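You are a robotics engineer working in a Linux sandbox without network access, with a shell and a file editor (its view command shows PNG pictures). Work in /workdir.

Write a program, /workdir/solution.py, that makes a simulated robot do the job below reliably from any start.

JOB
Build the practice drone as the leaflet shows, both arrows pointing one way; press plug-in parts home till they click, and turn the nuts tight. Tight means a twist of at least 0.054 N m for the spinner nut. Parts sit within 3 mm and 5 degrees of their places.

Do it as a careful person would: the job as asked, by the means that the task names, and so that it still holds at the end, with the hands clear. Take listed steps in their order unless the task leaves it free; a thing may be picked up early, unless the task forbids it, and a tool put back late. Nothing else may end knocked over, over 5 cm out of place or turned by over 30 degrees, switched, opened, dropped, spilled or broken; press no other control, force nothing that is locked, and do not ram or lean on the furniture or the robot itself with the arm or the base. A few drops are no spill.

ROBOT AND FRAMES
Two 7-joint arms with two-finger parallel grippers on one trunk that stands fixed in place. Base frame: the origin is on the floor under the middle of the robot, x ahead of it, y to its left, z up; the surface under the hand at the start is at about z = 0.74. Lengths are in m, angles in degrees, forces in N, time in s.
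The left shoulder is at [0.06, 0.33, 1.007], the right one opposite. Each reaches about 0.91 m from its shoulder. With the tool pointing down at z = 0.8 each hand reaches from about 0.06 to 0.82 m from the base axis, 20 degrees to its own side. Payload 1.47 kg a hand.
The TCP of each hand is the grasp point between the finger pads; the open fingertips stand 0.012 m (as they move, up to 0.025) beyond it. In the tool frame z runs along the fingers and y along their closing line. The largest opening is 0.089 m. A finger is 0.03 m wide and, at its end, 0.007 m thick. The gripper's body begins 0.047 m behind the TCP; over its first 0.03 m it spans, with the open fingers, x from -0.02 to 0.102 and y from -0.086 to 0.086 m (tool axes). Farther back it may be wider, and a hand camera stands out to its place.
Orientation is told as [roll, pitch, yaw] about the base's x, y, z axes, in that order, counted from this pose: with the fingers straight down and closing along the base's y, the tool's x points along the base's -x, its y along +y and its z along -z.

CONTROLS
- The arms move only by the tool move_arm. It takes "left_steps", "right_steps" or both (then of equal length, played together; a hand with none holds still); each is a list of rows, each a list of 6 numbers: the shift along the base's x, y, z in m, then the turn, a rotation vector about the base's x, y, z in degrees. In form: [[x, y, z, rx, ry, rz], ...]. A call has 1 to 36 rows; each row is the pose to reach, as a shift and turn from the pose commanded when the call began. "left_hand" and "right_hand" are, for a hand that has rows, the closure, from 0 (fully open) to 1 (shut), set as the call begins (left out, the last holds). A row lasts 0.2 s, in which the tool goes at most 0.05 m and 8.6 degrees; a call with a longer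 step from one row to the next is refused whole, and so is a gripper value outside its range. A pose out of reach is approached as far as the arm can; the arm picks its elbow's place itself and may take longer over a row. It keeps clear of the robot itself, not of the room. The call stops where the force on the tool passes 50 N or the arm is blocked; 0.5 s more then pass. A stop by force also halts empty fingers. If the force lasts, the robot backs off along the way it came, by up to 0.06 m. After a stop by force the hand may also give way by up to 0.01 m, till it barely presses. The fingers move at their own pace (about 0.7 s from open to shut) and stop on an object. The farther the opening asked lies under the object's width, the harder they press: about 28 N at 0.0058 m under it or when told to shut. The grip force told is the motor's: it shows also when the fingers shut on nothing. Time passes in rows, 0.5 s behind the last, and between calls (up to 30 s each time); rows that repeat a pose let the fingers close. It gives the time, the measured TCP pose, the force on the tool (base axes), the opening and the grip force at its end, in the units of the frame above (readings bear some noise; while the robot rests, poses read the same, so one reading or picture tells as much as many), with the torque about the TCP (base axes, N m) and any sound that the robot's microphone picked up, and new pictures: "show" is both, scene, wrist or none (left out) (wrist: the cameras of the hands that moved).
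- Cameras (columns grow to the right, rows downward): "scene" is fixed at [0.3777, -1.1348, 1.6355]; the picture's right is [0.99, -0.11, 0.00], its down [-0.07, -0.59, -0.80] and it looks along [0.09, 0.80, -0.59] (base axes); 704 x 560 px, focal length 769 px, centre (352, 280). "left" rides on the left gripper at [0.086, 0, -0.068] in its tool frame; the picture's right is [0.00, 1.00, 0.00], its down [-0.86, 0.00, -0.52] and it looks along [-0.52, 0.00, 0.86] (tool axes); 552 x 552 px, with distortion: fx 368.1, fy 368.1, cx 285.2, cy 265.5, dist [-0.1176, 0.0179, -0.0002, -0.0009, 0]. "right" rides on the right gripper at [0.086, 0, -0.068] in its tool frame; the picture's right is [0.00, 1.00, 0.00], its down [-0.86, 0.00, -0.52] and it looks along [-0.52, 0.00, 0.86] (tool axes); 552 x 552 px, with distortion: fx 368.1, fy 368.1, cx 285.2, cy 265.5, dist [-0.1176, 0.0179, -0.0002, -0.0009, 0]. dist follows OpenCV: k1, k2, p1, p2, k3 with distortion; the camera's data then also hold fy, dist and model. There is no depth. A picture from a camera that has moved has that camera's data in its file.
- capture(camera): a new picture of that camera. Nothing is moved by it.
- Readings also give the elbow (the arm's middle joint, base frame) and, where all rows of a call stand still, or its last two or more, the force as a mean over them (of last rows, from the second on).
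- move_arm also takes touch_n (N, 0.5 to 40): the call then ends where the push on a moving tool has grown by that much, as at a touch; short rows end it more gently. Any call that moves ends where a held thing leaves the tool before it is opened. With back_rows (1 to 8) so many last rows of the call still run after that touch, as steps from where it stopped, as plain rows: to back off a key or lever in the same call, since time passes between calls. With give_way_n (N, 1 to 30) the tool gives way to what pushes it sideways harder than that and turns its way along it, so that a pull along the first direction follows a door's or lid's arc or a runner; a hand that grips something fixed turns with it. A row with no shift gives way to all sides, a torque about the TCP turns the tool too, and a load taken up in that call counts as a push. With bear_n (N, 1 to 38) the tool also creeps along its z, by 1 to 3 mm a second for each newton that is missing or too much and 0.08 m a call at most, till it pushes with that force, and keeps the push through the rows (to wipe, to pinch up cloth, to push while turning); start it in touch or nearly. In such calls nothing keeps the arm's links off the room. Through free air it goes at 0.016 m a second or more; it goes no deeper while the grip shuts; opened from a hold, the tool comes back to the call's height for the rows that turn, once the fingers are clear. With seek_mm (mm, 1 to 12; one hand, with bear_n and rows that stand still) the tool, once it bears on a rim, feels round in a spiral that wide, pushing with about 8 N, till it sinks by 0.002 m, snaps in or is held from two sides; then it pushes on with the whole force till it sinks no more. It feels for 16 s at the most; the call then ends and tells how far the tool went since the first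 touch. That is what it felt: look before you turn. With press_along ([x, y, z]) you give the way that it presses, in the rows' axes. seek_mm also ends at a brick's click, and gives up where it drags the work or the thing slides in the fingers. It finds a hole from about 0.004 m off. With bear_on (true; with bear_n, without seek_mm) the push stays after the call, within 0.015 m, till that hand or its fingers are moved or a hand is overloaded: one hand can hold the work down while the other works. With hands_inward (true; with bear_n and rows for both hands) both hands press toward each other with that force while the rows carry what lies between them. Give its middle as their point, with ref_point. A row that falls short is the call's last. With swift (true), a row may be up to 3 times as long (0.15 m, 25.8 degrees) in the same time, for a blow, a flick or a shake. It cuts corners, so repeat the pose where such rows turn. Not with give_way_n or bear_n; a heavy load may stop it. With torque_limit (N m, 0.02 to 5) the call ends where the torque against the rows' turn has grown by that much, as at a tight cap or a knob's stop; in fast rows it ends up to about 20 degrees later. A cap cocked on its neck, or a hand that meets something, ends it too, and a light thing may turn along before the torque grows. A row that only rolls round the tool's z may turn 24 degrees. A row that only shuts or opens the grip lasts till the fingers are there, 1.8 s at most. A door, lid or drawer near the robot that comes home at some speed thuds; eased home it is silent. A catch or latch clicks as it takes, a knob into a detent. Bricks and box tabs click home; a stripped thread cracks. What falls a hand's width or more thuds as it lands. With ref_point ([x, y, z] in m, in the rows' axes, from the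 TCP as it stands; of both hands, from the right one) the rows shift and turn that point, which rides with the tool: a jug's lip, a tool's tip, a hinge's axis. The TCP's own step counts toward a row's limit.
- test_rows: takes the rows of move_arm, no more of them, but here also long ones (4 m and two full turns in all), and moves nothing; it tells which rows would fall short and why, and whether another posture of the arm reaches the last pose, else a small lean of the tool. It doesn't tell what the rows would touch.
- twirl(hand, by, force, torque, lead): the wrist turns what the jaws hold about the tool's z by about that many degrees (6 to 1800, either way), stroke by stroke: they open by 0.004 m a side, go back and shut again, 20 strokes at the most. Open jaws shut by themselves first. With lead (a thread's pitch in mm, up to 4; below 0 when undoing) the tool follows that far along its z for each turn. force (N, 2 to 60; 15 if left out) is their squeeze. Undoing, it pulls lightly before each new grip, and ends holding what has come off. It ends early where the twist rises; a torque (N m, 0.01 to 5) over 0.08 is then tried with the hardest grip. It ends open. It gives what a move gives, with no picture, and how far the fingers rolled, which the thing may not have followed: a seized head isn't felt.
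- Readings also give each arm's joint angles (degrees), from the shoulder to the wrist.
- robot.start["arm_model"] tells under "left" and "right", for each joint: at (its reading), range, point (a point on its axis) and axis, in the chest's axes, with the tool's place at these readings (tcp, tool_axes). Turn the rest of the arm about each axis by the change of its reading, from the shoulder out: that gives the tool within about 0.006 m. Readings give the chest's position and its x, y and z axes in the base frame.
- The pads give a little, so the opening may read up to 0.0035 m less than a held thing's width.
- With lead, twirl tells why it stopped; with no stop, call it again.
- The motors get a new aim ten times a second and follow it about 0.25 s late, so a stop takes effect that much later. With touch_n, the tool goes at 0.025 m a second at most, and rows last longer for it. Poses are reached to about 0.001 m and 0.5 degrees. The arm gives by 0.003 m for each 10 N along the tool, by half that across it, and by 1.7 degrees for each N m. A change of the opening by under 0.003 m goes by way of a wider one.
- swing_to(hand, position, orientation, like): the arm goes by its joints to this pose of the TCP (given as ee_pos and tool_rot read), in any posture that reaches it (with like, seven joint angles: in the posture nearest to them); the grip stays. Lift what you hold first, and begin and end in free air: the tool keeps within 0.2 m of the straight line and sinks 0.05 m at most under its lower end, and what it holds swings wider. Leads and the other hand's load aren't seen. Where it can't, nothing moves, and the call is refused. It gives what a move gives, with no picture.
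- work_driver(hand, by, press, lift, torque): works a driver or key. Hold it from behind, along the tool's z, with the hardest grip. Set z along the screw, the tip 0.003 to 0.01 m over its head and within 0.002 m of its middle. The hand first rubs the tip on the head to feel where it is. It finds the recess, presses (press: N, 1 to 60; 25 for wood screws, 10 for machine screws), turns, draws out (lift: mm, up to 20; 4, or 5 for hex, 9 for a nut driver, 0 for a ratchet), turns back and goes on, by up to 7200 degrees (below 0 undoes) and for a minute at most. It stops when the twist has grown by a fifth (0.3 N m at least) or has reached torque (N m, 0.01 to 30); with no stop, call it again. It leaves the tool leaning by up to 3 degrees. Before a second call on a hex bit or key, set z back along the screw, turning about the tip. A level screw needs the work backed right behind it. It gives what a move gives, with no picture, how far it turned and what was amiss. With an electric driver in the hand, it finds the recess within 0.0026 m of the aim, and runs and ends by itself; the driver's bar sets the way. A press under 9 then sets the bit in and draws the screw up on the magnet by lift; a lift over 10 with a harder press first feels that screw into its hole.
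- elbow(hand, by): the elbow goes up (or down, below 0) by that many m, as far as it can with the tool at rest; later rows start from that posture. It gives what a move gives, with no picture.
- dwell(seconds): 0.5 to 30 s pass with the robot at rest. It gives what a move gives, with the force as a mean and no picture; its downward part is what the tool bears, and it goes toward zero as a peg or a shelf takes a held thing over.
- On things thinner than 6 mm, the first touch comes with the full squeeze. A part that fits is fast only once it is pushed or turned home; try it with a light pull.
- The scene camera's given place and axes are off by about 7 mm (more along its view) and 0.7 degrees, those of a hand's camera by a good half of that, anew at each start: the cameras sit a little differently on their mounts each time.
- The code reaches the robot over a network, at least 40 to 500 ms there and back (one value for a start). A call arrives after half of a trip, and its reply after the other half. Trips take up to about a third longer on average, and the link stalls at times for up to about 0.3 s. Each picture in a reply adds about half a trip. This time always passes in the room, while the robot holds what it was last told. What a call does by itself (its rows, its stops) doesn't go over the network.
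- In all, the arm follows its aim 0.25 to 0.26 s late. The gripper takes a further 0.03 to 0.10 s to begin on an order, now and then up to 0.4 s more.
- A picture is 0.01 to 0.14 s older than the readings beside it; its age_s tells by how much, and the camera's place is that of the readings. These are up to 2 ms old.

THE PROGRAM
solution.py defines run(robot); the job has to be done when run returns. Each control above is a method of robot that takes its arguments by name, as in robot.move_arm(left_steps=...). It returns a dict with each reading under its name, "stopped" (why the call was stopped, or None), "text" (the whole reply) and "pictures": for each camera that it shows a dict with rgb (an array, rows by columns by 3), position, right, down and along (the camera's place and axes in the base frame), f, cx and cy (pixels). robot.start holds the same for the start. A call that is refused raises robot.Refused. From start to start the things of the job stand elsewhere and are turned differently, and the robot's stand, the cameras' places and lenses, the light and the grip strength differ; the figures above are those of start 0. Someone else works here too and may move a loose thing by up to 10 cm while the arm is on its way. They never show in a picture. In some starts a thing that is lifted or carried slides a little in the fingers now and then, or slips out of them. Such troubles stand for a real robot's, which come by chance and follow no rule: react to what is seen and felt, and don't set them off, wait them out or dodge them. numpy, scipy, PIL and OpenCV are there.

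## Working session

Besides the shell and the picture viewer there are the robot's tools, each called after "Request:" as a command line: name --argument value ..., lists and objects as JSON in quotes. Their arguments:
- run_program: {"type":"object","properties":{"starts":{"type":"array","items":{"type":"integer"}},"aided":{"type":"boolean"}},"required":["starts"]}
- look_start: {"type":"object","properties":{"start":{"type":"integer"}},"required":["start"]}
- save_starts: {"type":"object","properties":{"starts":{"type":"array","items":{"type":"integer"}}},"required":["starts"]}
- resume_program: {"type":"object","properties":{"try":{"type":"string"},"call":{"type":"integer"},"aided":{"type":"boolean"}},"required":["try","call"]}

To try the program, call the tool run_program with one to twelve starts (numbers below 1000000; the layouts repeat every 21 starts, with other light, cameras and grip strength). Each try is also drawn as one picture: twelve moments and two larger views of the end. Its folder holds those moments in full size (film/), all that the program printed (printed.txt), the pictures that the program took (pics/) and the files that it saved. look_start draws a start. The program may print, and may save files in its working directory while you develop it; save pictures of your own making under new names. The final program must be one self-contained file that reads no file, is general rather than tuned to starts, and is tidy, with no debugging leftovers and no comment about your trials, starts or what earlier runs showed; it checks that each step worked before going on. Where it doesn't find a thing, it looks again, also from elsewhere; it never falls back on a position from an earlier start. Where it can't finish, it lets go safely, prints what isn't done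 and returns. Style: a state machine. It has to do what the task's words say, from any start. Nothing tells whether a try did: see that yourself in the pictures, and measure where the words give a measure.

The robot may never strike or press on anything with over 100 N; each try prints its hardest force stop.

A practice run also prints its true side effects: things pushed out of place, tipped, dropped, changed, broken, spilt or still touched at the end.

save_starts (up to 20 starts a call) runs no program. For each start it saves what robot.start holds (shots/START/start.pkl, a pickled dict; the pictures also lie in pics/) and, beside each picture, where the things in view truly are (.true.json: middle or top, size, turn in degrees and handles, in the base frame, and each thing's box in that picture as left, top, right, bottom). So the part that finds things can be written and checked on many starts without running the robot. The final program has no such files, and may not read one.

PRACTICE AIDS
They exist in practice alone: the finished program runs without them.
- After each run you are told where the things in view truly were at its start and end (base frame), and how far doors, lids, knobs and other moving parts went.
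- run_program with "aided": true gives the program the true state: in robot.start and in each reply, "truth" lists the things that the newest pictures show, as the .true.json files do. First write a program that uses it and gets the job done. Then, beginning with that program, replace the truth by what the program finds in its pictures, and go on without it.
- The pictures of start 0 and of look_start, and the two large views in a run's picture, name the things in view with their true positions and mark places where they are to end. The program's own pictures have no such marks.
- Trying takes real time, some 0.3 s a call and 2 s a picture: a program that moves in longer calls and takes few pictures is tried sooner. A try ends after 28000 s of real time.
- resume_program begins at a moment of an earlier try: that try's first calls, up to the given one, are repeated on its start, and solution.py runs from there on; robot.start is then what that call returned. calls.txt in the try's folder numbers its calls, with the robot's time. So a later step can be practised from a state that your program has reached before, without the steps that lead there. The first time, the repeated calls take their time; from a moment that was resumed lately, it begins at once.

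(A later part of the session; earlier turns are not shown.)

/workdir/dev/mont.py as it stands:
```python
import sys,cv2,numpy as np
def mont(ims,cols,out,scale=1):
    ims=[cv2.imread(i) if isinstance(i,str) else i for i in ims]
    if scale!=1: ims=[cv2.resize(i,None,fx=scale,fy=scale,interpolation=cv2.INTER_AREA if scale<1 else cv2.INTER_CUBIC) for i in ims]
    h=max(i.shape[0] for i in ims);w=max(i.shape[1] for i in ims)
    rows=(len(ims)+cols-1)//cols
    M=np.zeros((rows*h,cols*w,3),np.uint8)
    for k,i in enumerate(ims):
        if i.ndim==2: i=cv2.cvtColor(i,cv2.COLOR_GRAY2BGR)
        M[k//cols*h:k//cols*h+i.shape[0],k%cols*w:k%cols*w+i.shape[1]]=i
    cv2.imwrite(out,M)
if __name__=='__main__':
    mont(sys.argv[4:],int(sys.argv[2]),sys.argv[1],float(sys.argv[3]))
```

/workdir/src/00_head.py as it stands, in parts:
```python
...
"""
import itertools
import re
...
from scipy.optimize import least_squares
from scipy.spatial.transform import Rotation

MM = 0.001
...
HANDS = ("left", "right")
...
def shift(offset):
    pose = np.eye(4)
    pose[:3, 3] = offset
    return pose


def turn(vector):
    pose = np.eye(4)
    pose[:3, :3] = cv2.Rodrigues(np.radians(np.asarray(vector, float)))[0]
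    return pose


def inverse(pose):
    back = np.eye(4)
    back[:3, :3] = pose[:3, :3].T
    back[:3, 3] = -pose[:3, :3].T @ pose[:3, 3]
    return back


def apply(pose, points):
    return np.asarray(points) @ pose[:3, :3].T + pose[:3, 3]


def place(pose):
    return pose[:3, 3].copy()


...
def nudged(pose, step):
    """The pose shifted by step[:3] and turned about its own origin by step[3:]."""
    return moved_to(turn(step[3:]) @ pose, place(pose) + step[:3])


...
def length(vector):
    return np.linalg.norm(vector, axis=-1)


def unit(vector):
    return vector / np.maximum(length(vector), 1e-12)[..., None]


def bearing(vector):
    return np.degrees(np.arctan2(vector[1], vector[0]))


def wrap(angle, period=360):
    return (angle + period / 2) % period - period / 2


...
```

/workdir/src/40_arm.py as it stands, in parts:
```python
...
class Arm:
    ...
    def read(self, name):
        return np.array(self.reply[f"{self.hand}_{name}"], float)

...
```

View /workdir/tmp/a.png

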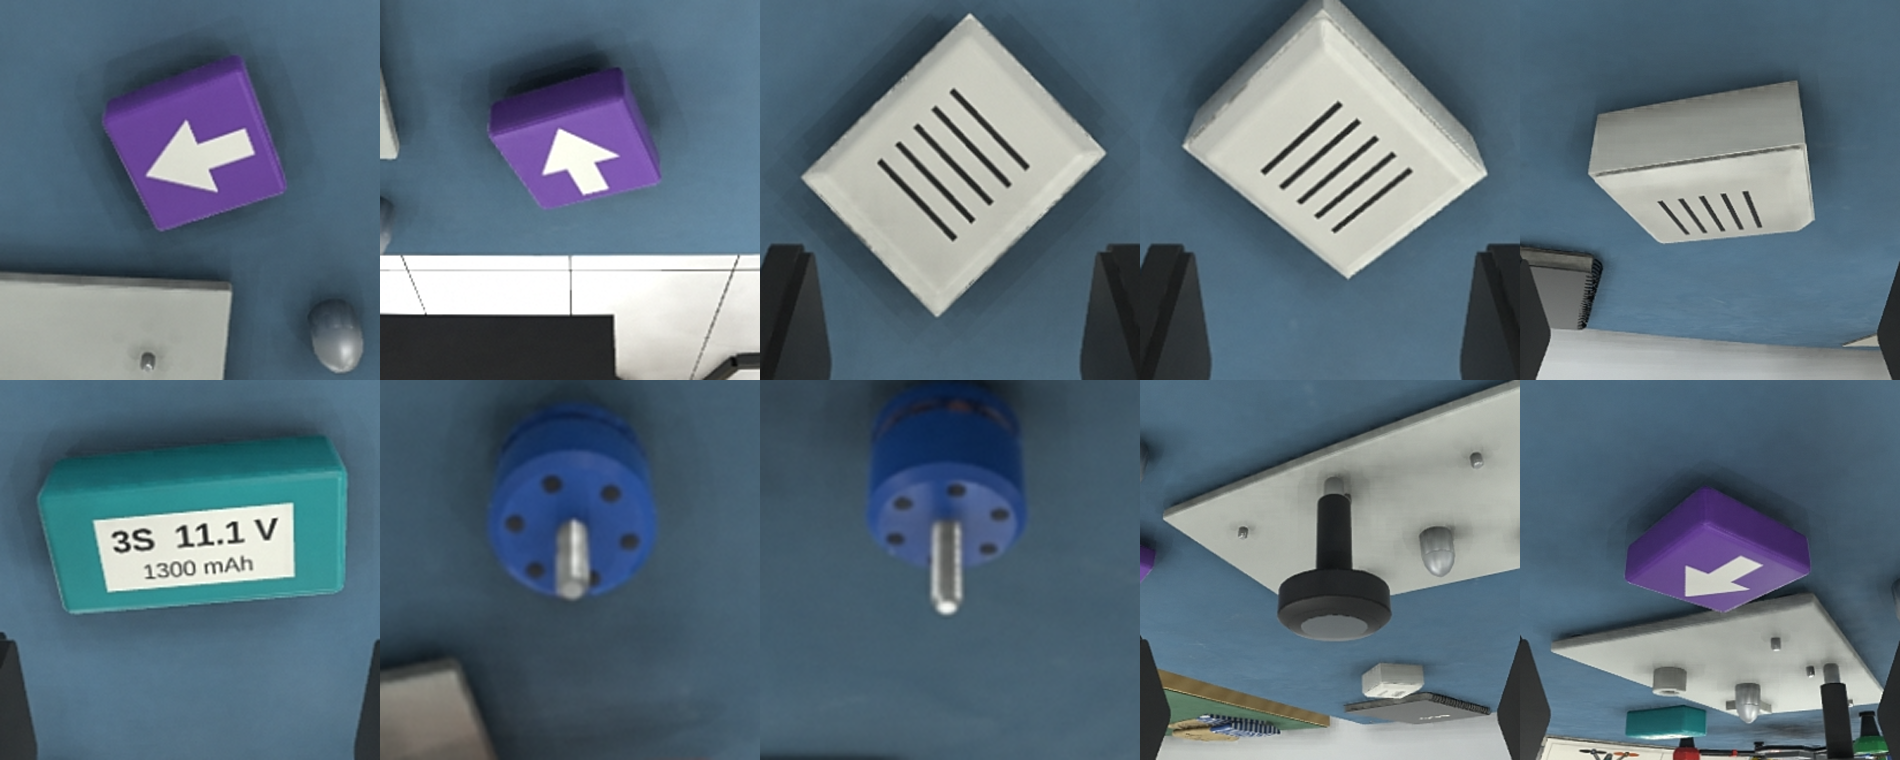

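View /workdir/runs/004_start0/leaf4.png

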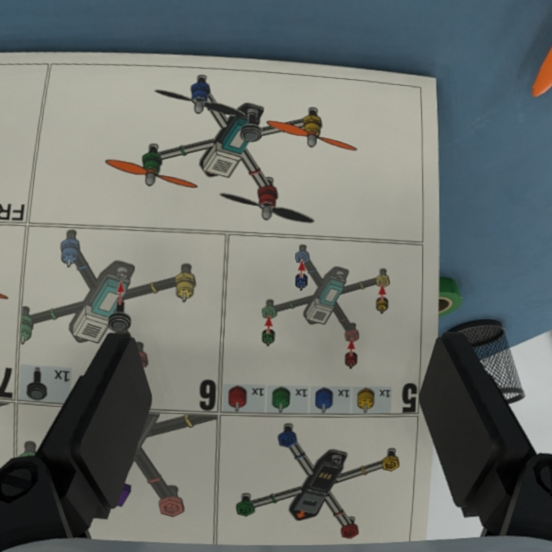

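```bash
cd /workdir && cat > src/10_solids.py <<'EOF'
# ---------------------------------------------------------------- solids

class Solid:
    """A convex piece of one colour, from its corners in millimetres."""

    def __init__(self, colour, corners):
        hull = ConvexHull(np.array(corners, float))
        planes = np.unique(hull.equations.round(5), axis=0)
        self.colour = colour
        self.points = hull.points[hull.vertices] * MM
        self.normals, self.offsets = planes[:, :3], planes[:, 3] * MM
        self.middle = self.points.mean(axis=0)
        self.radius = length(self.points - self.middle).max()

    def crossing(self, starts, ends):
        """The shares of each line at which it enters and leaves the solid."""
        height = starts @ self.normals.T + self.offsets
        rate = (ends - starts) @ self.normals.T + 1e-12
        share = -height / rate
        return np.where(rate < 0, share, -np.inf).max(axis=1), np.where(rate > 0, share, np.inf).min(axis=1)

    def hides(self, eye, points, beyond=-0.3 * MM):
        rays = points - eye
        near = length(np.cross(unit(rays), self.middle - eye)) < self.radius
        if near.any():
            enter, leave = self.crossing(eye, points[near])
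            near[near] = (enter < leave) & (leave > 0) & (enter < 1 + beyond / length(rays[near]))
        return near


def lathe(colour, profile, at=(0, 0), sides=24):
    """A solid of revolution from (radius, z) pairs."""
    angles = np.arange(sides) * 2 * np.pi / sides
    return Solid(colour, [(at[0] + radius * np.cos(a), at[1] + radius * np.sin(a), z)
                          for radius, z in profile for a in angles])


def block(colour, levels, at=(0, 0)):
    """A box from (half x, half y, z) levels."""
    return Solid(colour, [(at[0] + i * x, at[1] + j * y, z) for x, y, z in levels for i in (-1, 1) for j in (-1, 1)])


def slab(colour, half_outline, low, high):
    """A prism whose outline is mirrored in x."""
    return Solid(colour, [(i * x, y, z) for x, y in half_outline for i in (-1, 1) for z in (low, high)])


def spun(solid, angle):
    return Solid(solid.colour, apply(turn(Z * angle), solid.points) / MM)


def corners(solids):
    return np.concatenate([solid.points for solid in solids])


OPEN = 0.0888


def fingertip(opening):
    """How far the fingertips stand beyond the TCP; the fingers swing on 55 mm links."""
    return np.sqrt(0.055 ** 2 - (0.0355 - (OPEN - opening) / 2) ** 2) - 0.030


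@functools.lru_cache(maxsize=None)
def fingers(millimetres, margin=0):
    """Both fingers and their links at that opening, in the tool frame."""
    inner, tip = millimetres / 2, fingertip(millimetres * MM) / MM
    sections = [[(15, inner, inner + 7, tip), (15, inner, inner + 8, tip - 18)],
                [(15, inner, inner + 14, tip - 18), (15, inner, inner + 18, tip - 38)],
                [(18, inner + 2, inner + 19, tip - 38), (18, inner + 2, inner + 42, tip - 58)],
                [(18, inner + 2, inner + 42, tip - 50), (18, 12, 48, -80)]]
    return [Solid("gripper", [(i * (x + margin), side * y, z + margin) for x, near, far, z in section
                              for y in (near - margin, far + margin) for i in (-1, 1)])
            for section in sections for side in (-1, 1)]


EOF
sed -i 's/^import itertools/import functools\nimport itertools/; s/^from scipy.spatial.transform/from scipy.spatial import ConvexHull\nfrom scipy.spatial.transform/' src/00_head.py
sed -i '/^OPEN = 0.0888/d' src/40_arm.py
cat > src/20_vision.py <<'EOF'
# ---------------------------------------------------------------- pictures

MOUNT = shift([0.0865, 0, -0.068]) @ turn(Z * 90) @ turn(X * -31.15)
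TABLE_RGB = np.array([78, 106, 126])
HUES = {  # hue, its tolerance, least saturation
    "red": (0, 10, 0.42), "orange": (21, 10, 0.5), "yellow": (48, 13, 0.45), "green": (135, 28, 0.3),
    "teal": (181, 11, 0.45), "blue": (224, 11, 0.5), "purple": (268, 22, 0.3),
}

Seen = namedtuple("Seen", "solids pose")
Edges = namedtuple("Edges", "view points normals pixels found")
Fit = namedtuple("Fit", "pose score count")


class Lens:
    """What is learnt about one hand camera: its error of mounting and its colour cast."""

    def __init__(self):
        self.error = np.zeros(7)  # shift in mm, turn in degrees, zoom in per cent
        self.gain = np.ones(3)

    def balance(self, views):
        """Sets the gain so that the blue table has the same colour in every camera."""
        rgb = np.concatenate([view.rgb[:330:4, ::4].reshape(-1, 3) for view in views]) + 1.0
        blue, green = np.log(rgb[:, 2] / rgb[:, 0]), np.log(rgb[:, 1] / rgb[:, 0])
        table = (blue > 0.25) & (blue < 0.95) & (green > 0.45 * blue) & (green < 0.85 * blue) & (rgb[:, 2] > 50)
        self.gain = TABLE_RGB / np.median(rgb[table], axis=0)


class View:
    """A picture from a hand camera, with the tool's pose at that moment."""

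    def __init__(self, picture, lens, opening):
        self.rgb, self.lens, self.opening = picture["rgb"], lens, opening
        self.focal = np.array([picture["f"], picture.get("fy", picture["f"])])
        self.centre = np.array([picture["cx"], picture["cy"]])
        self.distortion = np.array(picture.get("dist", np.zeros(5)), float)
        self.given = shift(picture["position"])
        self.given[:3, :3] = Rotation.from_matrix(np.c_[picture["right"], picture["down"], picture["along"]]).as_matrix()
        self.tool = self.given @ inverse(MOUNT)
        self.masks = {}

    @property
    def camera(self):
        return self.given @ shift(self.lens.error[:3] * MM) @ turn(self.lens.error[3:6])

    @property
    def gripper(self):
        return Seen(fingers(round(self.opening / MM), 0.7), self.tool)

    def project(self, points):
        local = apply(inverse(self.camera), points)
        depth = np.maximum(local[..., 2], 1e-3)
        a, b = local[..., 0] / depth, local[..., 1] / depth
        k1, k2, p1, p2 = self.distortion[:4]
        r = a * a + b * b
        bent = 1 + k1 * r + k2 * r * r
        flat = np.stack([a * bent + 2 * p1 * a * b + p2 * (r + 2 * a * a),
                         b * bent + p1 * (r + 2 * b * b) + 2 * p2 * a * b], axis=-1)
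        return flat * self.focal * (1 + self.lens.error[6] / 100) + self.centre

    def rays(self, pixels):
        flat = (np.reshape(pixels, (-1, 1, 2)) - self.centre) / (self.focal * (1 + self.lens.error[6] / 100))
        flat = cv2.undistortPoints(flat, np.eye(3), self.distortion)[:, 0]
        return unit(np.c_[flat, np.ones(len(flat))]) @ self.camera[:3, :3].T

    def on_level(self, pixels, z):
        rays, eye = self.rays(pixels), place(self.camera)
        return eye + rays * ((z - eye[2]) / np.minimum(rays[:, 2:], -1e-3))

    def holds(self, pixels, border=4):
        return ((pixels > border) & (pixels < np.array(self.rgb.shape[1::-1]) - 1 - border)).all(axis=-1)

    @functools.cached_property
    def image(self):
        return cv2.GaussianBlur((self.rgb * self.lens.gain).astype(np.float32), (0, 0), 0.7)

    @functools.cached_property
    def clear(self):
        """1 where the picture is not covered by the gripper itself."""
        clear = np.ones(self.rgb.shape[:2], np.uint8)
        for solid in fingers(round(self.opening / MM), 2):
            pixels = np.clip(self.project(apply(self.tool, solid.points)), -3000, 3000)
            cv2.fillConvexPoly(clear, cv2.convexHull(pixels.astype(np.int32)), 0)
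        clear[-45:] = 0
        return clear

    def mask(self, colour):
        if not self.masks:
            hue, saturation, value = cv2.split(cv2.cvtColor(self.image / 255, cv2.COLOR_RGB2HSV))
            masks = {name: (abs(wrap(hue - middle)) < spread) & (saturation > least) & (value > 0.14)
                     for name, (middle, spread, least) in HUES.items()}
            masks["table"] = (abs(hue - 205) < 13) & (saturation > 0.24) & (saturation < 0.54) & (value > 0.24)
            masks["black"] = (value < 0.17) | ((value < 0.42) & (saturation < 0.24))
            masks["grey"] = (value > 0.22) & (saturation < 0.24)
            masks["white"] = (value > 0.48) & (saturation < 0.22)
            masks["metal"] = saturation < 0.28
            self.masks = {name: mask.astype(np.uint8) for name, mask in masks.items()}
        return self.masks[colour]


def sample(image, pixels):
    flat = np.reshape(pixels, (-1, 2)).astype(np.float32)
    rows = np.resize(flat, (len(flat) // 1024 + 1, 1024, 2))
    values = cv2.remap(image, rows, None, cv2.INTER_LINEAR, borderMode=cv2.BORDER_REPLICATE)
    return values.reshape((-1,) + image.shape[2:])[:len(flat)].reshape(np.shape(pixels)[:-1] + image.shape[2:])


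def hidden(view, points, things):
    covered = np.zeros(len(points), bool)
    for thing in things:
        back = inverse(thing.pose)
        eye, local = apply(back, place(view.camera)), apply(back, points)
        for solid in thing.solids:
            covered |= solid.hides(eye, local)
    return covered


def outline(view, solids, pose, others, spacing=4):
    """Visible points on the outlines of the solids, with their normals in the picture and colours."""
    points, normals, colours = [], [], []
    for solid in solids:
        pixels = np.clip(view.project(apply(pose, solid.points)), -900, 1400)
        ring = cv2.convexHull(pixels.astype(np.float32), returnPoints=False)[:, 0]
        ends = np.roll(ring, -1)
        sides = length(pixels[ends] - pixels[ring]) + 1e-6
        count = max(8, int(sides.sum() / spacing))
        run = np.interp((np.arange(count) + 0.5) / count * sides.sum(), np.r_[0, np.cumsum(sides)], np.arange(len(ring) + 1))
        first, second = ring[run.astype(int)], ends[run.astype(int)]
        points.append(solid.points[first] + (solid.points[second] - solid.points[first]) * (run % 1)[:, None])
        normals.append(unit(pixels[second] - pixels[first])[:, ::-1] * [1, -1])
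        colours += [solid.colour] * count
    points, normals, colours = np.concatenate(points), np.concatenate(normals), np.array(colours)
    pixels = view.project(apply(pose, points))
    keep = view.holds(pixels)
    keep[keep] = ~hidden(view, apply(pose, points[keep]), [Seen(solids, pose), view.gripper, *others])
    if keep.any():
        eye = apply(inverse(pose), place(view.camera))
        past = eye + view.rays(pixels[keep] + 1.5 * normals[keep]) @ pose[:3, :3]
        alike = np.zeros(len(past), bool)
        for solid in solids:
            alike |= solid.hides(eye, past) & (colours[keep] == solid.colour)
        keep[keep] = ~alike
    return points[keep], normals[keep], colours[keep]


def match_edges(view, solids, pose, reach, others=()):
    """Looks along each normal, up to reach pixels, for the edge where that colour ends."""
    points, normals, colours = outline(view, solids, pose, others)
    steps = np.arange(-reach - 4, reach + 5)
    start = view.project(apply(pose, points))
    lines = start[:, None] + normals[:, None] * steps[:, None]
    profile = sample(view.image, lines)
    slope = length(profile[:, 4:-2] - profile[:, 2:-4])
    inside = np.zeros(lines.shape[:2])
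    for colour in set(colours):
        inside[colours == colour] = sample(view.mask(colour), lines[colours == colour])
    before, after = (inside[:, 1:-7] + inside[:, 2:-6]) / 2, (inside[:, 6:-2] + inside[:, 7:-1]) / 2
    left, middle, right = slope[:, :-2], slope[:, 1:-1], slope[:, 2:]
    merit = np.sqrt(middle) * (0.25 + before * (1.5 - after)) * np.exp(-0.7 * (steps[4:-4] / reach) ** 2)
    merit *= (middle >= left) & (middle > right) & (middle > 7)
    best = np.arange(len(points)), merit.argmax(axis=1)
    bend = np.minimum(left[best] - 2 * middle[best] + right[best], -1e-3)
    offset = steps[4:-4][best[1]] + np.clip((left[best] - right[best]) / (2 * bend), -0.5, 0.5)
    return Edges(view, points, normals, start + normals * offset[:, None], merit[best] > 0)


def misses(edges, pose):
    """How many pixels each found edge lies off the outline at this pose."""
    away = edges.view.project(apply(pose, edges.points)) - edges.pixels
    return (away * edges.normals).sum(axis=1)[edges.found]


ON_TABLE = np.diag([20 * MM, 20 * MM, 0, 0, 0, 30])[[0, 1, 5]]
UPRIGHT = np.diag([20 * MM, 20 * MM, 8 * MM, 0, 0, 30])[[0, 1, 2, 5]]
ANY_WAY = np.diag([20 * MM, 20 * MM, 8 * MM, 10, 10, 30])


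def fit(views, solids, pose, freedom=ON_TABLE, others=(), reaches=(10, 5, 3, 2)):
    """Moves the solids till their outlines lie on the pictures' edges.

    Each row of freedom is a step that they may take, at about its expected size.
    The score is the share of the visible outline that ends on an edge.
    """
    amounts = np.zeros(len(freedom))
    for reach in reaches:
        matches = [match_edges(view, solids, nudged(pose, amounts @ freedom), reach, others) for view in views]

        def errors(trial):
            moved = nudged(pose, trial @ freedom)
            return np.concatenate([misses(edges, moved) for edges in matches] + [trial])

        amounts = least_squares(errors, amounts, loss="cauchy", f_scale=reach / 4, max_nfev=8).x
    pose = nudged(pose, amounts @ freedom)
    count = sum(len(edges.points) for edges in matches)
    hits = sum((abs(misses(edges, pose)) < 1.1).sum() for edges in matches)
    return Fit(pose, hits / max(count, 1), count)


EOF
cat > dev/shapes.py <<'EOF'
# parametric shapes for dimension fitting
from lib import *
def frame(p):
    S=[slab('black',[(p.b0x,p.b0y),(p.bx,p.b1y),(p.bx,p.b2y),(p.b3x,p.b3y)],p.bz,30),
       slab('orange',[(0,p.a2),(p.aw,p.a1)],30,30.2),slab('orange',[(p.sw,p.a0),(p.sw,p.a1)],30,30.2),
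       block('grey',[(p.dx,p.dy,30),(p.dx,p.dy,p.dz)],(0,p.dc)),
       block('black',[(p.lx,p.ly,p.dz),(p.lx,p.ly,p.lz)],(0,p.lc)),
       block('grey',[(p.yx,p.yy,30),(p.yx,p.yy,p.yz)],(0,p.yc)),
       lathe('grey',[(p.ur,30),(p.ur,p.uz)],(0,p.uc))]
    for c,a in (('green',-45),('red',45),('yellow',135),('blue',-135)):
        at=p.R*np.array([-np.sin(np.radians(a)),np.cos(np.radians(a))])
        S+=[lathe(c,[(p.sr,p.s0),(p.sr,p.s1)],at,6),spun(slab('black',[(p.w,30),(p.w,138)],p.z0,p.z1),a),
            spun(slab(c,[(p.w+.4,p.n0),(p.w+.4,p.n1)],p.z0-.4,p.nz),a),lathe('black',[(p.f0,0),(p.f1,22)],at)]
    return S
FR=dict(b0x=10,b0y=110,bx=28,b1y=80,b2y=-75,b3x=14,b3y=-100,bz=22,a2=103,aw=9.7,a1=91,sw=3.8,a0=81,dx=21,dy=26,dz=37,dc=47,lx=10.5,ly=4.5,lz=38,lc=47,yx=21,yy=39.5,yz=38,yc=-30,ur=9,uz=42,uc=-89,R=150,sr=18,s0=26,s1=38,w=8,z0=22,z1=28,n0=92,n1=98,nz=28.4,f0=7,f1=6)
def controller(p): return [block('purple',[(p.a,p.a,p.z0),(p.a,p.a,p.z1),(p.b,p.b,17)]),block('black',[(9,3,0),(9,3,7)]),slab('white',[(0,p.a2),(p.aw,p.a1)],17,17.2),slab('white',[(p.sw,p.a0),(p.sw,p.a1)],17,17.2)]
CO=dict(a=18,b=17,z0=7.5,z1=16,a2=14,aw=10,a1=0,sw=4,a0=-14)
def canopy(p): return [Solid('white',[(i*x,y,z) for i in(-1,1) for x,y,z in [(p.x,p.y,0),(p.x,-p.y,0),(p.x,p.y,p.z),(p.x,-p.y,p.z),(p.tx,p.t0,26),(p.tx,p.t1,26)]])]+[block('black',[(p.sx,p.sy,26),(p.sx,p.sy,26.2)],(0,p.c+p.d*k)) for k in range(-2,3)]
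CA=dict(x=24,y=29,z=21,tx=19,t0=-24,t1=20,sx=12,sy=.8,c=-2,d=5.5)
def battery(p): return [block('teal',[(p.x,p.y,p.z0),(p.x,p.y,p.z1),(p.x-1.5,p.y-1.5,24),(p.x-1.5,p.y-1.5,0)]),block('white',[(p.lx,p.ly,24),(p.lx,p.ly,24.2)],(p.cx,p.cy))]
BA=dict(x=17.5,y=36,z0=1.5,z1=22.5,lx=10,ly=22,cx=0,cy=0)
def motor(p,c='blue'): return [lathe(c,[(p.r,p.z0),(p.r,p.z1),(p.r1,p.z2)]),lathe('metal',[(10,0),(10,7)],sides=6),lathe('metal',[(p.s,29),(p.s,p.s1),(1.5,p.s1+1)],sides=12)]+[spun(lathe('black',[(p.dr,p.z2),(p.dr,p.z2+.2)],(p.d,0),12),p.ph+60*k) for k in range(6)]
MO=dict(r=14,z0=7,z1=27,r1=12,z2=29,s=2.5,s1=45,dr=1.6,d=9,ph=0)
def nut(p): return [lathe('metal',[(p.r,0),(p.r,p.z),(p.r1,14),(p.r2,18),(p.r3,21),(.8,p.t)],sides=12)]
NU=dict(r=8,z=10,r1=7.2,r2=5.2,r3=2.6,t=22.4)
def mast(p): return [lathe('metal',[(p.p,0),(p.p,p.z0)],sides=12),lathe('black',[(p.s,p.z0),(p.s,p.z1)],sides=12),lathe('black',[(p.r,p.z1),(p.r,p.z2),(p.r1,p.z3)]),lathe('grey',[(p.d,p.z3),(p.d,p.z3+.3)])]
MA=dict(p=3.5,z0=10,s=5,z1=46,r=17,z2=56,r1=14,z3=60,d=10)
def prop(p,c='orange'):
    S=[lathe(c,[(p.r,0),(p.r,p.h)]),lathe('black',[(p.o,p.h),(p.o,p.h+.2)],sides=12)]
    P=[]
    for i,x in enumerate((8,20,32,45,60,75,85)):
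        P+=[(x,getattr(p,f'u{i}'),p.zc+getattr(p,f'u{i}')*p.tw+dz) for dz in(-.4,.4)]+[(x,getattr(p,f'v{i}'),p.zc+getattr(p,f'v{i}')*p.tw+dz) for dz in(-.4,.4)]
    b=Solid(c,P);return S+[b,spun(b,180)]
PR=dict(r=8,h=9,o=3,zc=4.5,tw=0.0,**{f'u{i}':v for i,v in enumerate((2.5,6,8.5,9,8,5.5,2))},**{f'v{i}':-v for i,v in enumerate((2.5,6,8.5,9,8,5.5,2))})
EOF
cat > dev/lib.py <<'EOF'
import glob,os,sys,pickle,time,types
sys.path.insert(0,'/workdir/dev')
exec(''.join(open(f).read() for f in sorted(glob.glob('/workdir/src/*.py'))))
from mont import mont
np.set_printoptions(suppress=True,linewidth=220)
def old(files,lenses):
    out=[]
    for f in files:
        d=pickle.load(open(f,'rb'));p=d['pic'];r=d['read']
        h=d.get('hand') or ('left' if np.linalg.norm(p['position']-r['left_ee_pos'])<0.13 else 'right')
        v=View(p,lenses[h],r[h+'_grip_width']);v.hand=h;v.name=f;v.truth=r.get('truth');out.append(v)
    return out
def draw(v,solids,pose,others=(),size=380,reach=3,pad=15):
    e=match_edges(v,solids,pose,reach,others);uv=v.project(apply(pose,e.points))
    al=np.clip(v.project(apply(pose,corners(solids))),0,552)
    c=(al.min(0)+al.max(0))/2;r=(al.max(0)-al.min(0)).max()/2+pad;k=size/2/r
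    im=cv2.warpAffine(np.clip(v.rgb*v.lens.gain*1.2,0,255).astype(np.uint8)[:,:,::-1].copy(),np.array([[k,0,size/2-k*c[0]],[0,k,size/2-k*c[1]]]),(size,size),flags=cv2.INTER_CUBIC)
    m=np.full(len(uv),9.);m[e.found]=abs(misses(e,pose))
    for q,mm in zip(uv,m): cv2.circle(im,tuple(int(x) for x in np.round(((q-c)*k+size/2))),1,(0,255,0) if mm<1.1 else (0,0,255),-1)
    return im
def fitdims(make,P,groups,fixed=(),lenses=(),reaches=(6,4,3,2,2),sig=3):
    names=[k for k in P if k not in fixed];x=np.zeros(len(names)+3*len(groups)+7*len(lenses));n=len(names)
    e0=[l.error.copy() for l in lenses];P=dict(P)
    def mk(d): return make(types.SimpleNamespace(**{**P,**{k:P[k]+v*(.03 if k=='tw' else 1) for k,v in zip(names,d)}}))
    def poses(x):
        for i,l in enumerate(lenses): l.error=e0[i]+x[n+3*len(groups)+7*i:][:7]
        return [nudged(g[1],np.r_[x[n+3*i:n+3*i+2]*MM,0,0,0,x[n+3*i+2]]) for i,g in enumerate(groups)]
    for reach in reaches:
        S=mk(x[:n]);Ps=poses(x);M=[(i,match_edges(v,S,Ps[i],reach)) for i,g in enumerate(groups) for v in g[0]]
        SS=[mk(x[:n]+.05*np.eye(n)[k]) for k in range(n)];J=[]
        for i,e in M:
            pts=e.points[e.found];nr=e.normals[e.found]
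            d=np.array([abs((pts@s.normals.T+s.offsets).max(1))+1e-3*abs((e.view.project(apply(Ps[i],s.points))@nr.T).max(0)-(e.view.project(apply(Ps[i],pts))*nr).sum(1)) for s in S]).argmin(0)
            def sup(S):
                o=np.zeros(len(pts))
                for k in set(d): o[d==k]=(e.view.project(apply(Ps[i],S[k].points))@nr[d==k].T).max(0)
                return o
            s0=sup(S);J.append(np.array([(sup(s)-s0)/.05 for s in SS]).T)
        J=np.concatenate(J);x0=x.copy()
        def res(x):
            Ps=poses(x);return np.r_[np.concatenate([misses(e,Ps[i]) for i,e in M])+J@(x[:n]-x0[:n]),x/sig*.3]
        r=least_squares(res,x,loss='cauchy',f_scale=reach/4,max_nfev=12);x=r.x
    print('n',len(r.fun),'med',np.median(abs(r.fun)).round(2),'in',(abs(r.fun)<1.1).sum()/sum(len(e.points) for i,e in M))
    out={**P,**{k:round(P[k]+v*(.03 if k=='tw' else 1),2) for k,v in zip(names,x)}}
    print(' '.join(f'{k}={v}' for k,v in out.items()),x[n:].round(2))
    return mk(x[:n]),poses(x)
def tp(x,y,z,yaw): return shift([x,y,z])@turn(Z*yaw)
EOF
cat > dev/f1.py <<'EOF'
from shapes import *
L={h:Lens() for h in HANDS}
F,cal=pickle.load(open('tmp/cal0.pkl','rb'))
vs=old(sorted(glob.glob('runs/005_start0/[lr]*[0-9].pkl')),L)
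for h in HANDS: L[h].balance([v for v in vs if v.hand==h]);L[h].error[:6]=cal[h][:6]
t=time.time()
S,(F,)=fitdims(frame,FR,[(vs,F)],lenses=list(L.values()))
print(time.time()-t,place(F),bearing(F[:3,0]),[L[h].error.round(2) for h in HANDS])
pickle.dump((F,{h:(L[h].error,L[h].gain) for h in HANDS}),open('tmp/cal1.pkl','wb'))
w=old([f'runs/004_start0/fr{k}.pkl' for k in (1,2,3,4,5)],L)
mont([draw(v,S,F,size=552,pad=0) for v in w+vs[3:4]],3,'tmp/a.png')
EOF
python dev/f1.py
```

```text
n 20637 med 0.45 in 0.7937237927769512
b0x=8.54 b0y=108.05 bx=28.33 b1y=83.48 b2y=-82.73 b3x=14.17 b3y=-99.44 bz=25.35 a2=103.26 aw=9.44 a1=90.64 sw=3.51 a0=81.24 dx=20.78 dy=25.61 dz=36.47 dc=47.0 lx=10.5 ly=4.5 lz=38.0 lc=47.0 yx=20.82 yy=39.36 yz=39.35 yc=-30.0 ur=8.82 uz=41.91 uc=-85.97 R=149.75 sr=17.67 s0=29.65 s1=38.11 w=8.21 z0=25.84 z1=29.11 n0=90.46 n1=95.17 nz=32.32 f0=7.79 f1=6.69 [-0.09 -0.01 -0.04  0.02  0.1  -0.63  0.02 -0.    0.07  0.2  -0.25  0.36 -0.61  0.08  0.03 -0.02  0.3 ]
28.213433027267456 [0.55076067 0.03130854 0.74      ] 179.43866203484095 [array([-0.69,  0.98, -0.48,  0.  ,  0.28,  0.02,  0.2 ]), array([-0.09,  3.27,  6.67,  0.01, -0.42,  0.09,  0.3 ])]
```

View /workdir/tmp/a.png

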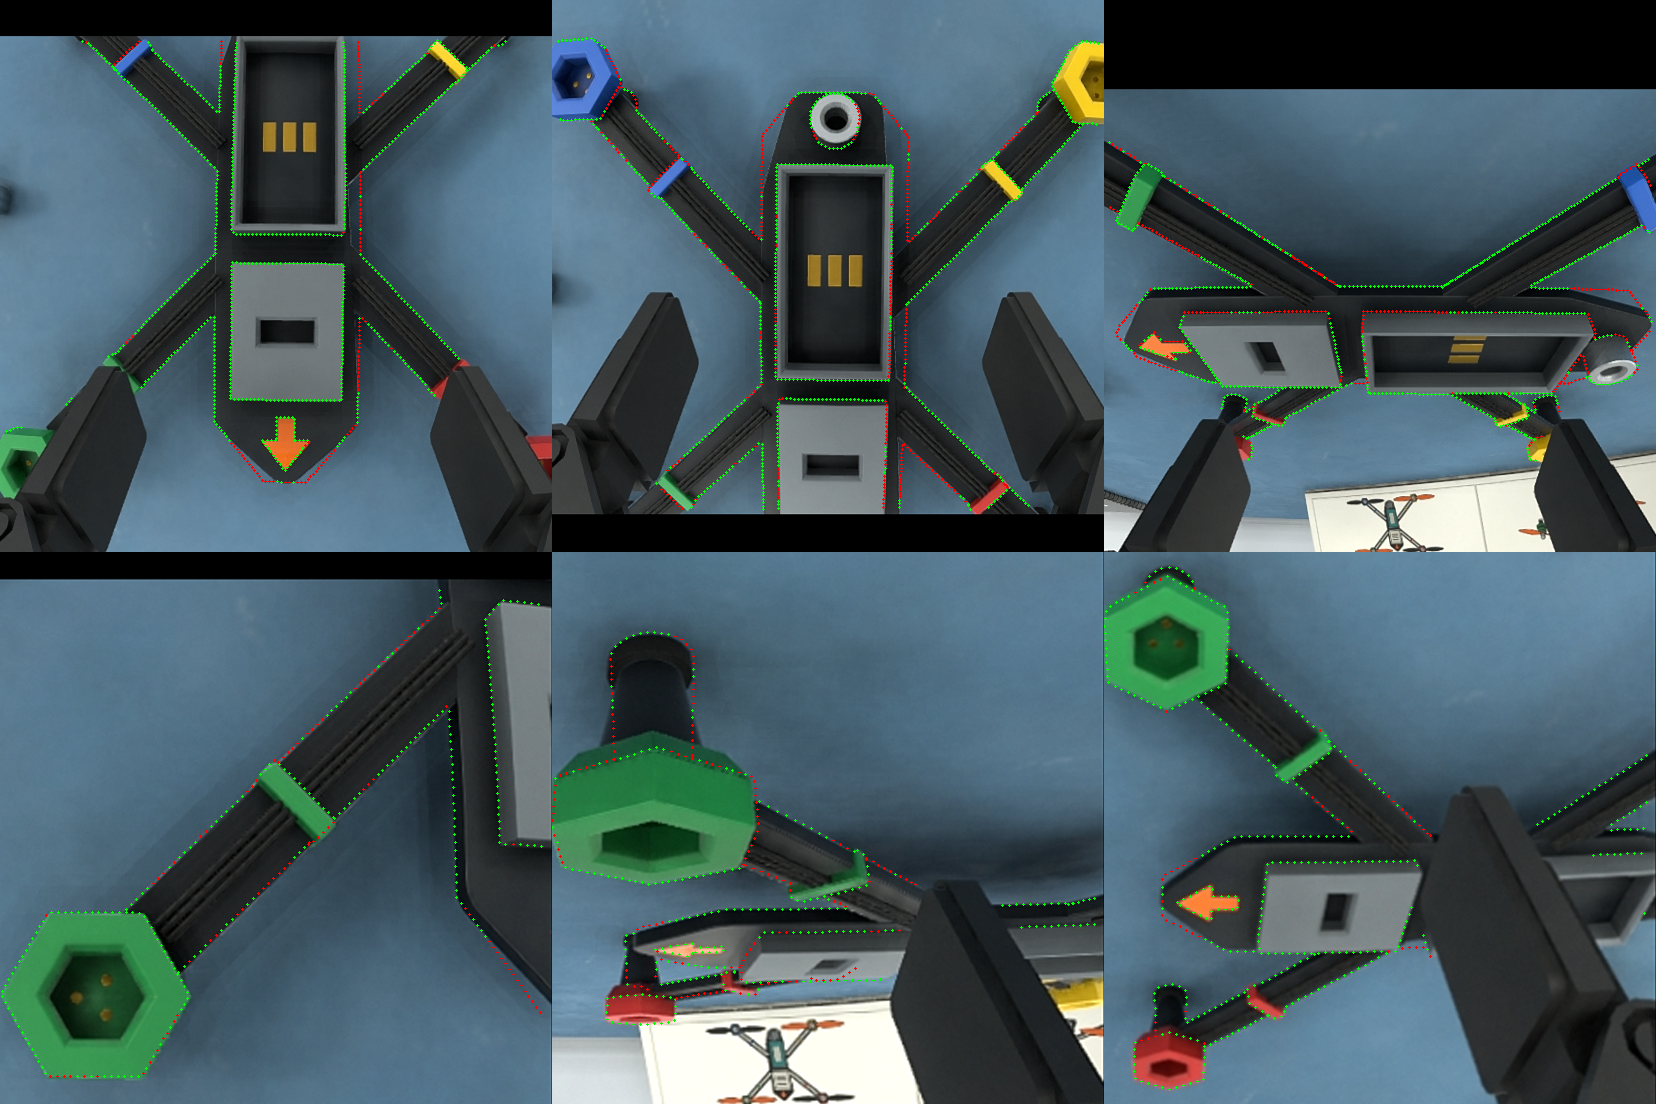

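```bash
cd /workdir && python - <<'EOF'
s=open('dev/shapes.py').read()
s=s.replace("(p.bx,p.b2y),(p.b3x","(p.b2x,p.b2y),(p.b4x,-93),(p.b3x").replace("b0x=10,b0y=110,bx=28,b1y=80,b2y=-75,b3x=14,b3y=-100,bz=22","b0x=4,b0y=108,bx=28,b1y=83,b2x=25,b2y=-70,b4x=18,b3x=14,b3y=-99.5,bz=25")
s=s.replace("[(p.sr,p.s0),(p.sr,p.s1)]","[(p.sr0,p.s00),(p.sr,p.s0),(p.sr,p.s1)]").replace("sr=18,s0=26","sr0=15,s00=25,sr=17.7,s0=30")
s=s.replace("""       block('black',[(p.lx,p.ly,p.dz),(p.lx,p.ly,p.lz)],(0,p.lc)),\n""","").replace("lx=10.5,ly=4.5,lz=38,lc=47,","").replace("uc=-89","uc=-86").replace("z0=22,z1=28,n0=92,n1=98,nz=28.4","z0=25,z1=30,n0=90.5,n1=95.2,nz=32,nw=8.6,nl=24.5").replace("[(p.w+.4,p.n0),(p.w+.4,p.n1)],p.z0-.4","[(p.nw,p.n0),(p.nw,p.n1)],p.nl")
s=s.replace("[(p.w,30),(p.w,138)]","[(p.w0,30),(p.w,138)]").replace("w=8,","w0=8,w=8,").replace("lathe('black',[(p.f0,0),(p.f1,22)],at)","lathe('black',[(p.f0,0),(p.f0,3)],at,12),lathe('black',[(p.f1,3),(p.f2,25)],at,12)").replace("f0=7,f1=6","f0=8,f1=6,f2=7.5")
open('dev/shapes.py','w').write(s)
s=open('dev/lib.py').read()
s=s.replace("l.error=e0[i]+x[n+3*len(groups)+7*i:][:7]","l.error=e0[i]+x[n+3*len(groups)+7*i:][:7]*[1,1,1,1,1,1,0]")
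open('dev/lib.py','w').write(s)
s=open('dev/f1.py').read()
s=s.replace("vs=old(sorted(glob.glob('runs/005_start0/[lr]*[0-9].pkl')),L)","vs=old(sorted(glob.glob('runs/005_start0/[lr]*[0-9].pkl'))+glob.glob('runs/004_start0/fr*.pkl'),L)")
open('dev/f1.py','w').write(s)
EOF
python dev/f1.py
cat > dev/f2.py <<'EOF'
from shapes import *
F,c=pickle.load(open('tmp/cal1.pkl','rb'));L={h:Lens() for h in HANDS}
for h in HANDS: L[h].error,L[h].gain=c[h]
def g(*pats): return old(sum([sorted(glob.glob('runs/'+p+'.pkl')) for p in pats],[]),L)
ims=[]
def do(make,P,groups,**k):
    groups=[(vs,fit(vs,make(types.SimpleNamespace(**P)),p,reaches=(5,3)).pose) for vs,p in groups]
    S,Ps=fitdims(make,P,groups,**k);print('   ',[(place(p).round(4),bearing(p[:3,0]).round(1)) for p in Ps])
    for v in groups[0][0][-3:]: ims.append(draw(v,S,Ps[0],size=280))
do(controller,CO,[(g('006_start0/fc_[ab]','006_start0/fc_v?','004_start0/fc1'),tp(.409,-.439,.74,-69))])
do(canopy,CA,[(g('006_start0/can_[ab]','006_start0/can_v?','004_start0/can1'),tp(.736,-.419,.74,-136))])
do(battery,BA,[(g('006_start0/bat_[ab]','006_start0/bat_v?','004_start0/bat1'),tp(.604,-.191,.74,95))])
do(motor,MO,[(g('00[68]_start0/blue_[ab]','006_start0/blue_v?'),tp(.602,.2605,.74,-10))],fixed=['ph'])
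do(nut,NU,[(g('009_start0/n1_[ab]','009_start0/n1_v?','004_start0/mast1','004_start0/fc1'),tp(.475,-.2835,.748,132)),(g('008_start0/n1_e','009_start0/n1_[efg]'),tp(.401,.048,.74,-93))])
do(mast,MA,[(g('009_start0/n1_a','009_start0/n1_v?','004_start0/mast1'),tp(.416,-.306,.748,0))])
do(prop,PR,[(g('008_start0/op_[ab]','008_start0/op_v?'),tp(.653,.343,.756,15))])
mont(ims,6,'tmp/a.png')
EOF
python dev/f2.py
```

```text
n 24087 med 0.45 in 0.7845502325405528
b0x=2.99 b0y=108.37 bx=28.14 b1y=85.38 b2x=27.69 b2y=-110.08 b4x=18.0 b3x=14.0 b3y=-99.5 bz=25.22 a2=104.26 aw=9.02 a1=90.75 sw=3.44 a0=81.31 dx=20.8 dy=25.76 dz=36.17 dc=46.97 yx=20.89 yy=39.47 yz=39.02 yc=-30.11 ur=8.81 uz=41.84 uc=-86.07 R=149.92 sr0=13.83 s00=24.26 sr=17.74 s0=29.93 s1=37.99 w0=7.67 w=8.69 z0=25.7 z1=29.07 n0=90.65 n1=95.21 nz=32.12 nw=8.77 nl=25.14 f0=8.03 f1=6.14 f2=9.4 [ 0.14 -0.07 -0.01 -0.11  0.03 -0.48  0.03  0.01  0.03  0.   -0.17  0.32 -0.31  0.09  0.03 -0.    0.  ]
31.320082664489746 [0.55098958 0.03124526 0.74      ] 179.46112701643924 [array([-0.83,  0.91, -0.32,  0.01,  0.3 , -0.01,  0.  ]), array([-0.01,  3.24,  6.97,  0.02, -0.42,  0.12,  0.  ])]
n 736 med 0.37 in 0.928763440860215
a=17.69 b=17.22 z0=6.16 z1=16.97 a2=10.73 aw=12.29 a1=-1.71 sw=3.69 a0=-13.63 [ 0.04  0.11 -0.  ]
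    [(array([ 0.4094, -0.4394,  0.74  ]), np.float64(-69.1))]
n 1338 med 0.37 in 0.9121621621621622
x=24.2 y=29.14 z=19.98 tx=16.76 t0=-23.78 t1=23.47 sx=12.87 sy=0.76 c=0.16 d=6.07 [-0.83  0.98 -0.06]
    [(array([ 0.7366, -0.4188,  0.74  ]), np.float64(-135.7))]
n 1138 med 0.31 in 0.8973913043478261
x=17.26 y=35.64 z0=1.89 z1=22.48 lx=10.01 ly=22.99 cx=0.02 cy=0.04 [ 0.18 -0.03 -0.04]
    [(array([ 0.6048, -0.1913,  0.74  ]), np.float64(95.4))]
n 747 med 0.2 in 0.9271255060728745
r=13.98 z0=8.03 z1=27.95 r1=11.68 z2=29.47 s=2.39 s1=45.4 dr=1.5 d=9.58 ph=0 [ 0.09  0.12 -0.  ]
    [(array([0.602 , 0.2603, 0.74  ]), np.float64(-9.8))]
n 304 med 0.34 in 0.8990228013029316
r=8.07 z=10.86 r1=7.58 r2=5.69 r3=3.16 t=22.64 [-0.01 -0.09  2.82  0.09  0.19  8.97]
    [(array([ 0.4755, -0.2838,  0.748 ]), np.float64(136.3)), (array([0.4017, 0.0476, 0.74  ]), np.float64(-82.1))]
n 656 med 0.24 in 0.9583975346687211
p=3.88 z0=10.91 s=6.39 z1=48.97 r=19.0 z2=57.46 r1=15.49 z3=60.89 d=10.96 [-0.82  0.04  0.14]
    [(array([ 0.4165, -0.3062,  0.748 ]), np.float64(-0.0))]
n 900 med 0.41 in 0.8638392857142857
r=7.87 h=8.9 o=2.99 zc=4.93 tw=0.28 u0=1.35 u1=7.15 u2=8.25 u3=9.7 u4=7.74 u5=6.5 u6=1.33 v0=-2.5 v1=-6.0 v2=-8.5 v3=-9.0 v4=-8.0 v5=-5.5 v6=-2.62 [-0.08 -0.04 -0.15]
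    [(array([0.6524, 0.3426, 0.756 ]), np.float64(14.4))]
```

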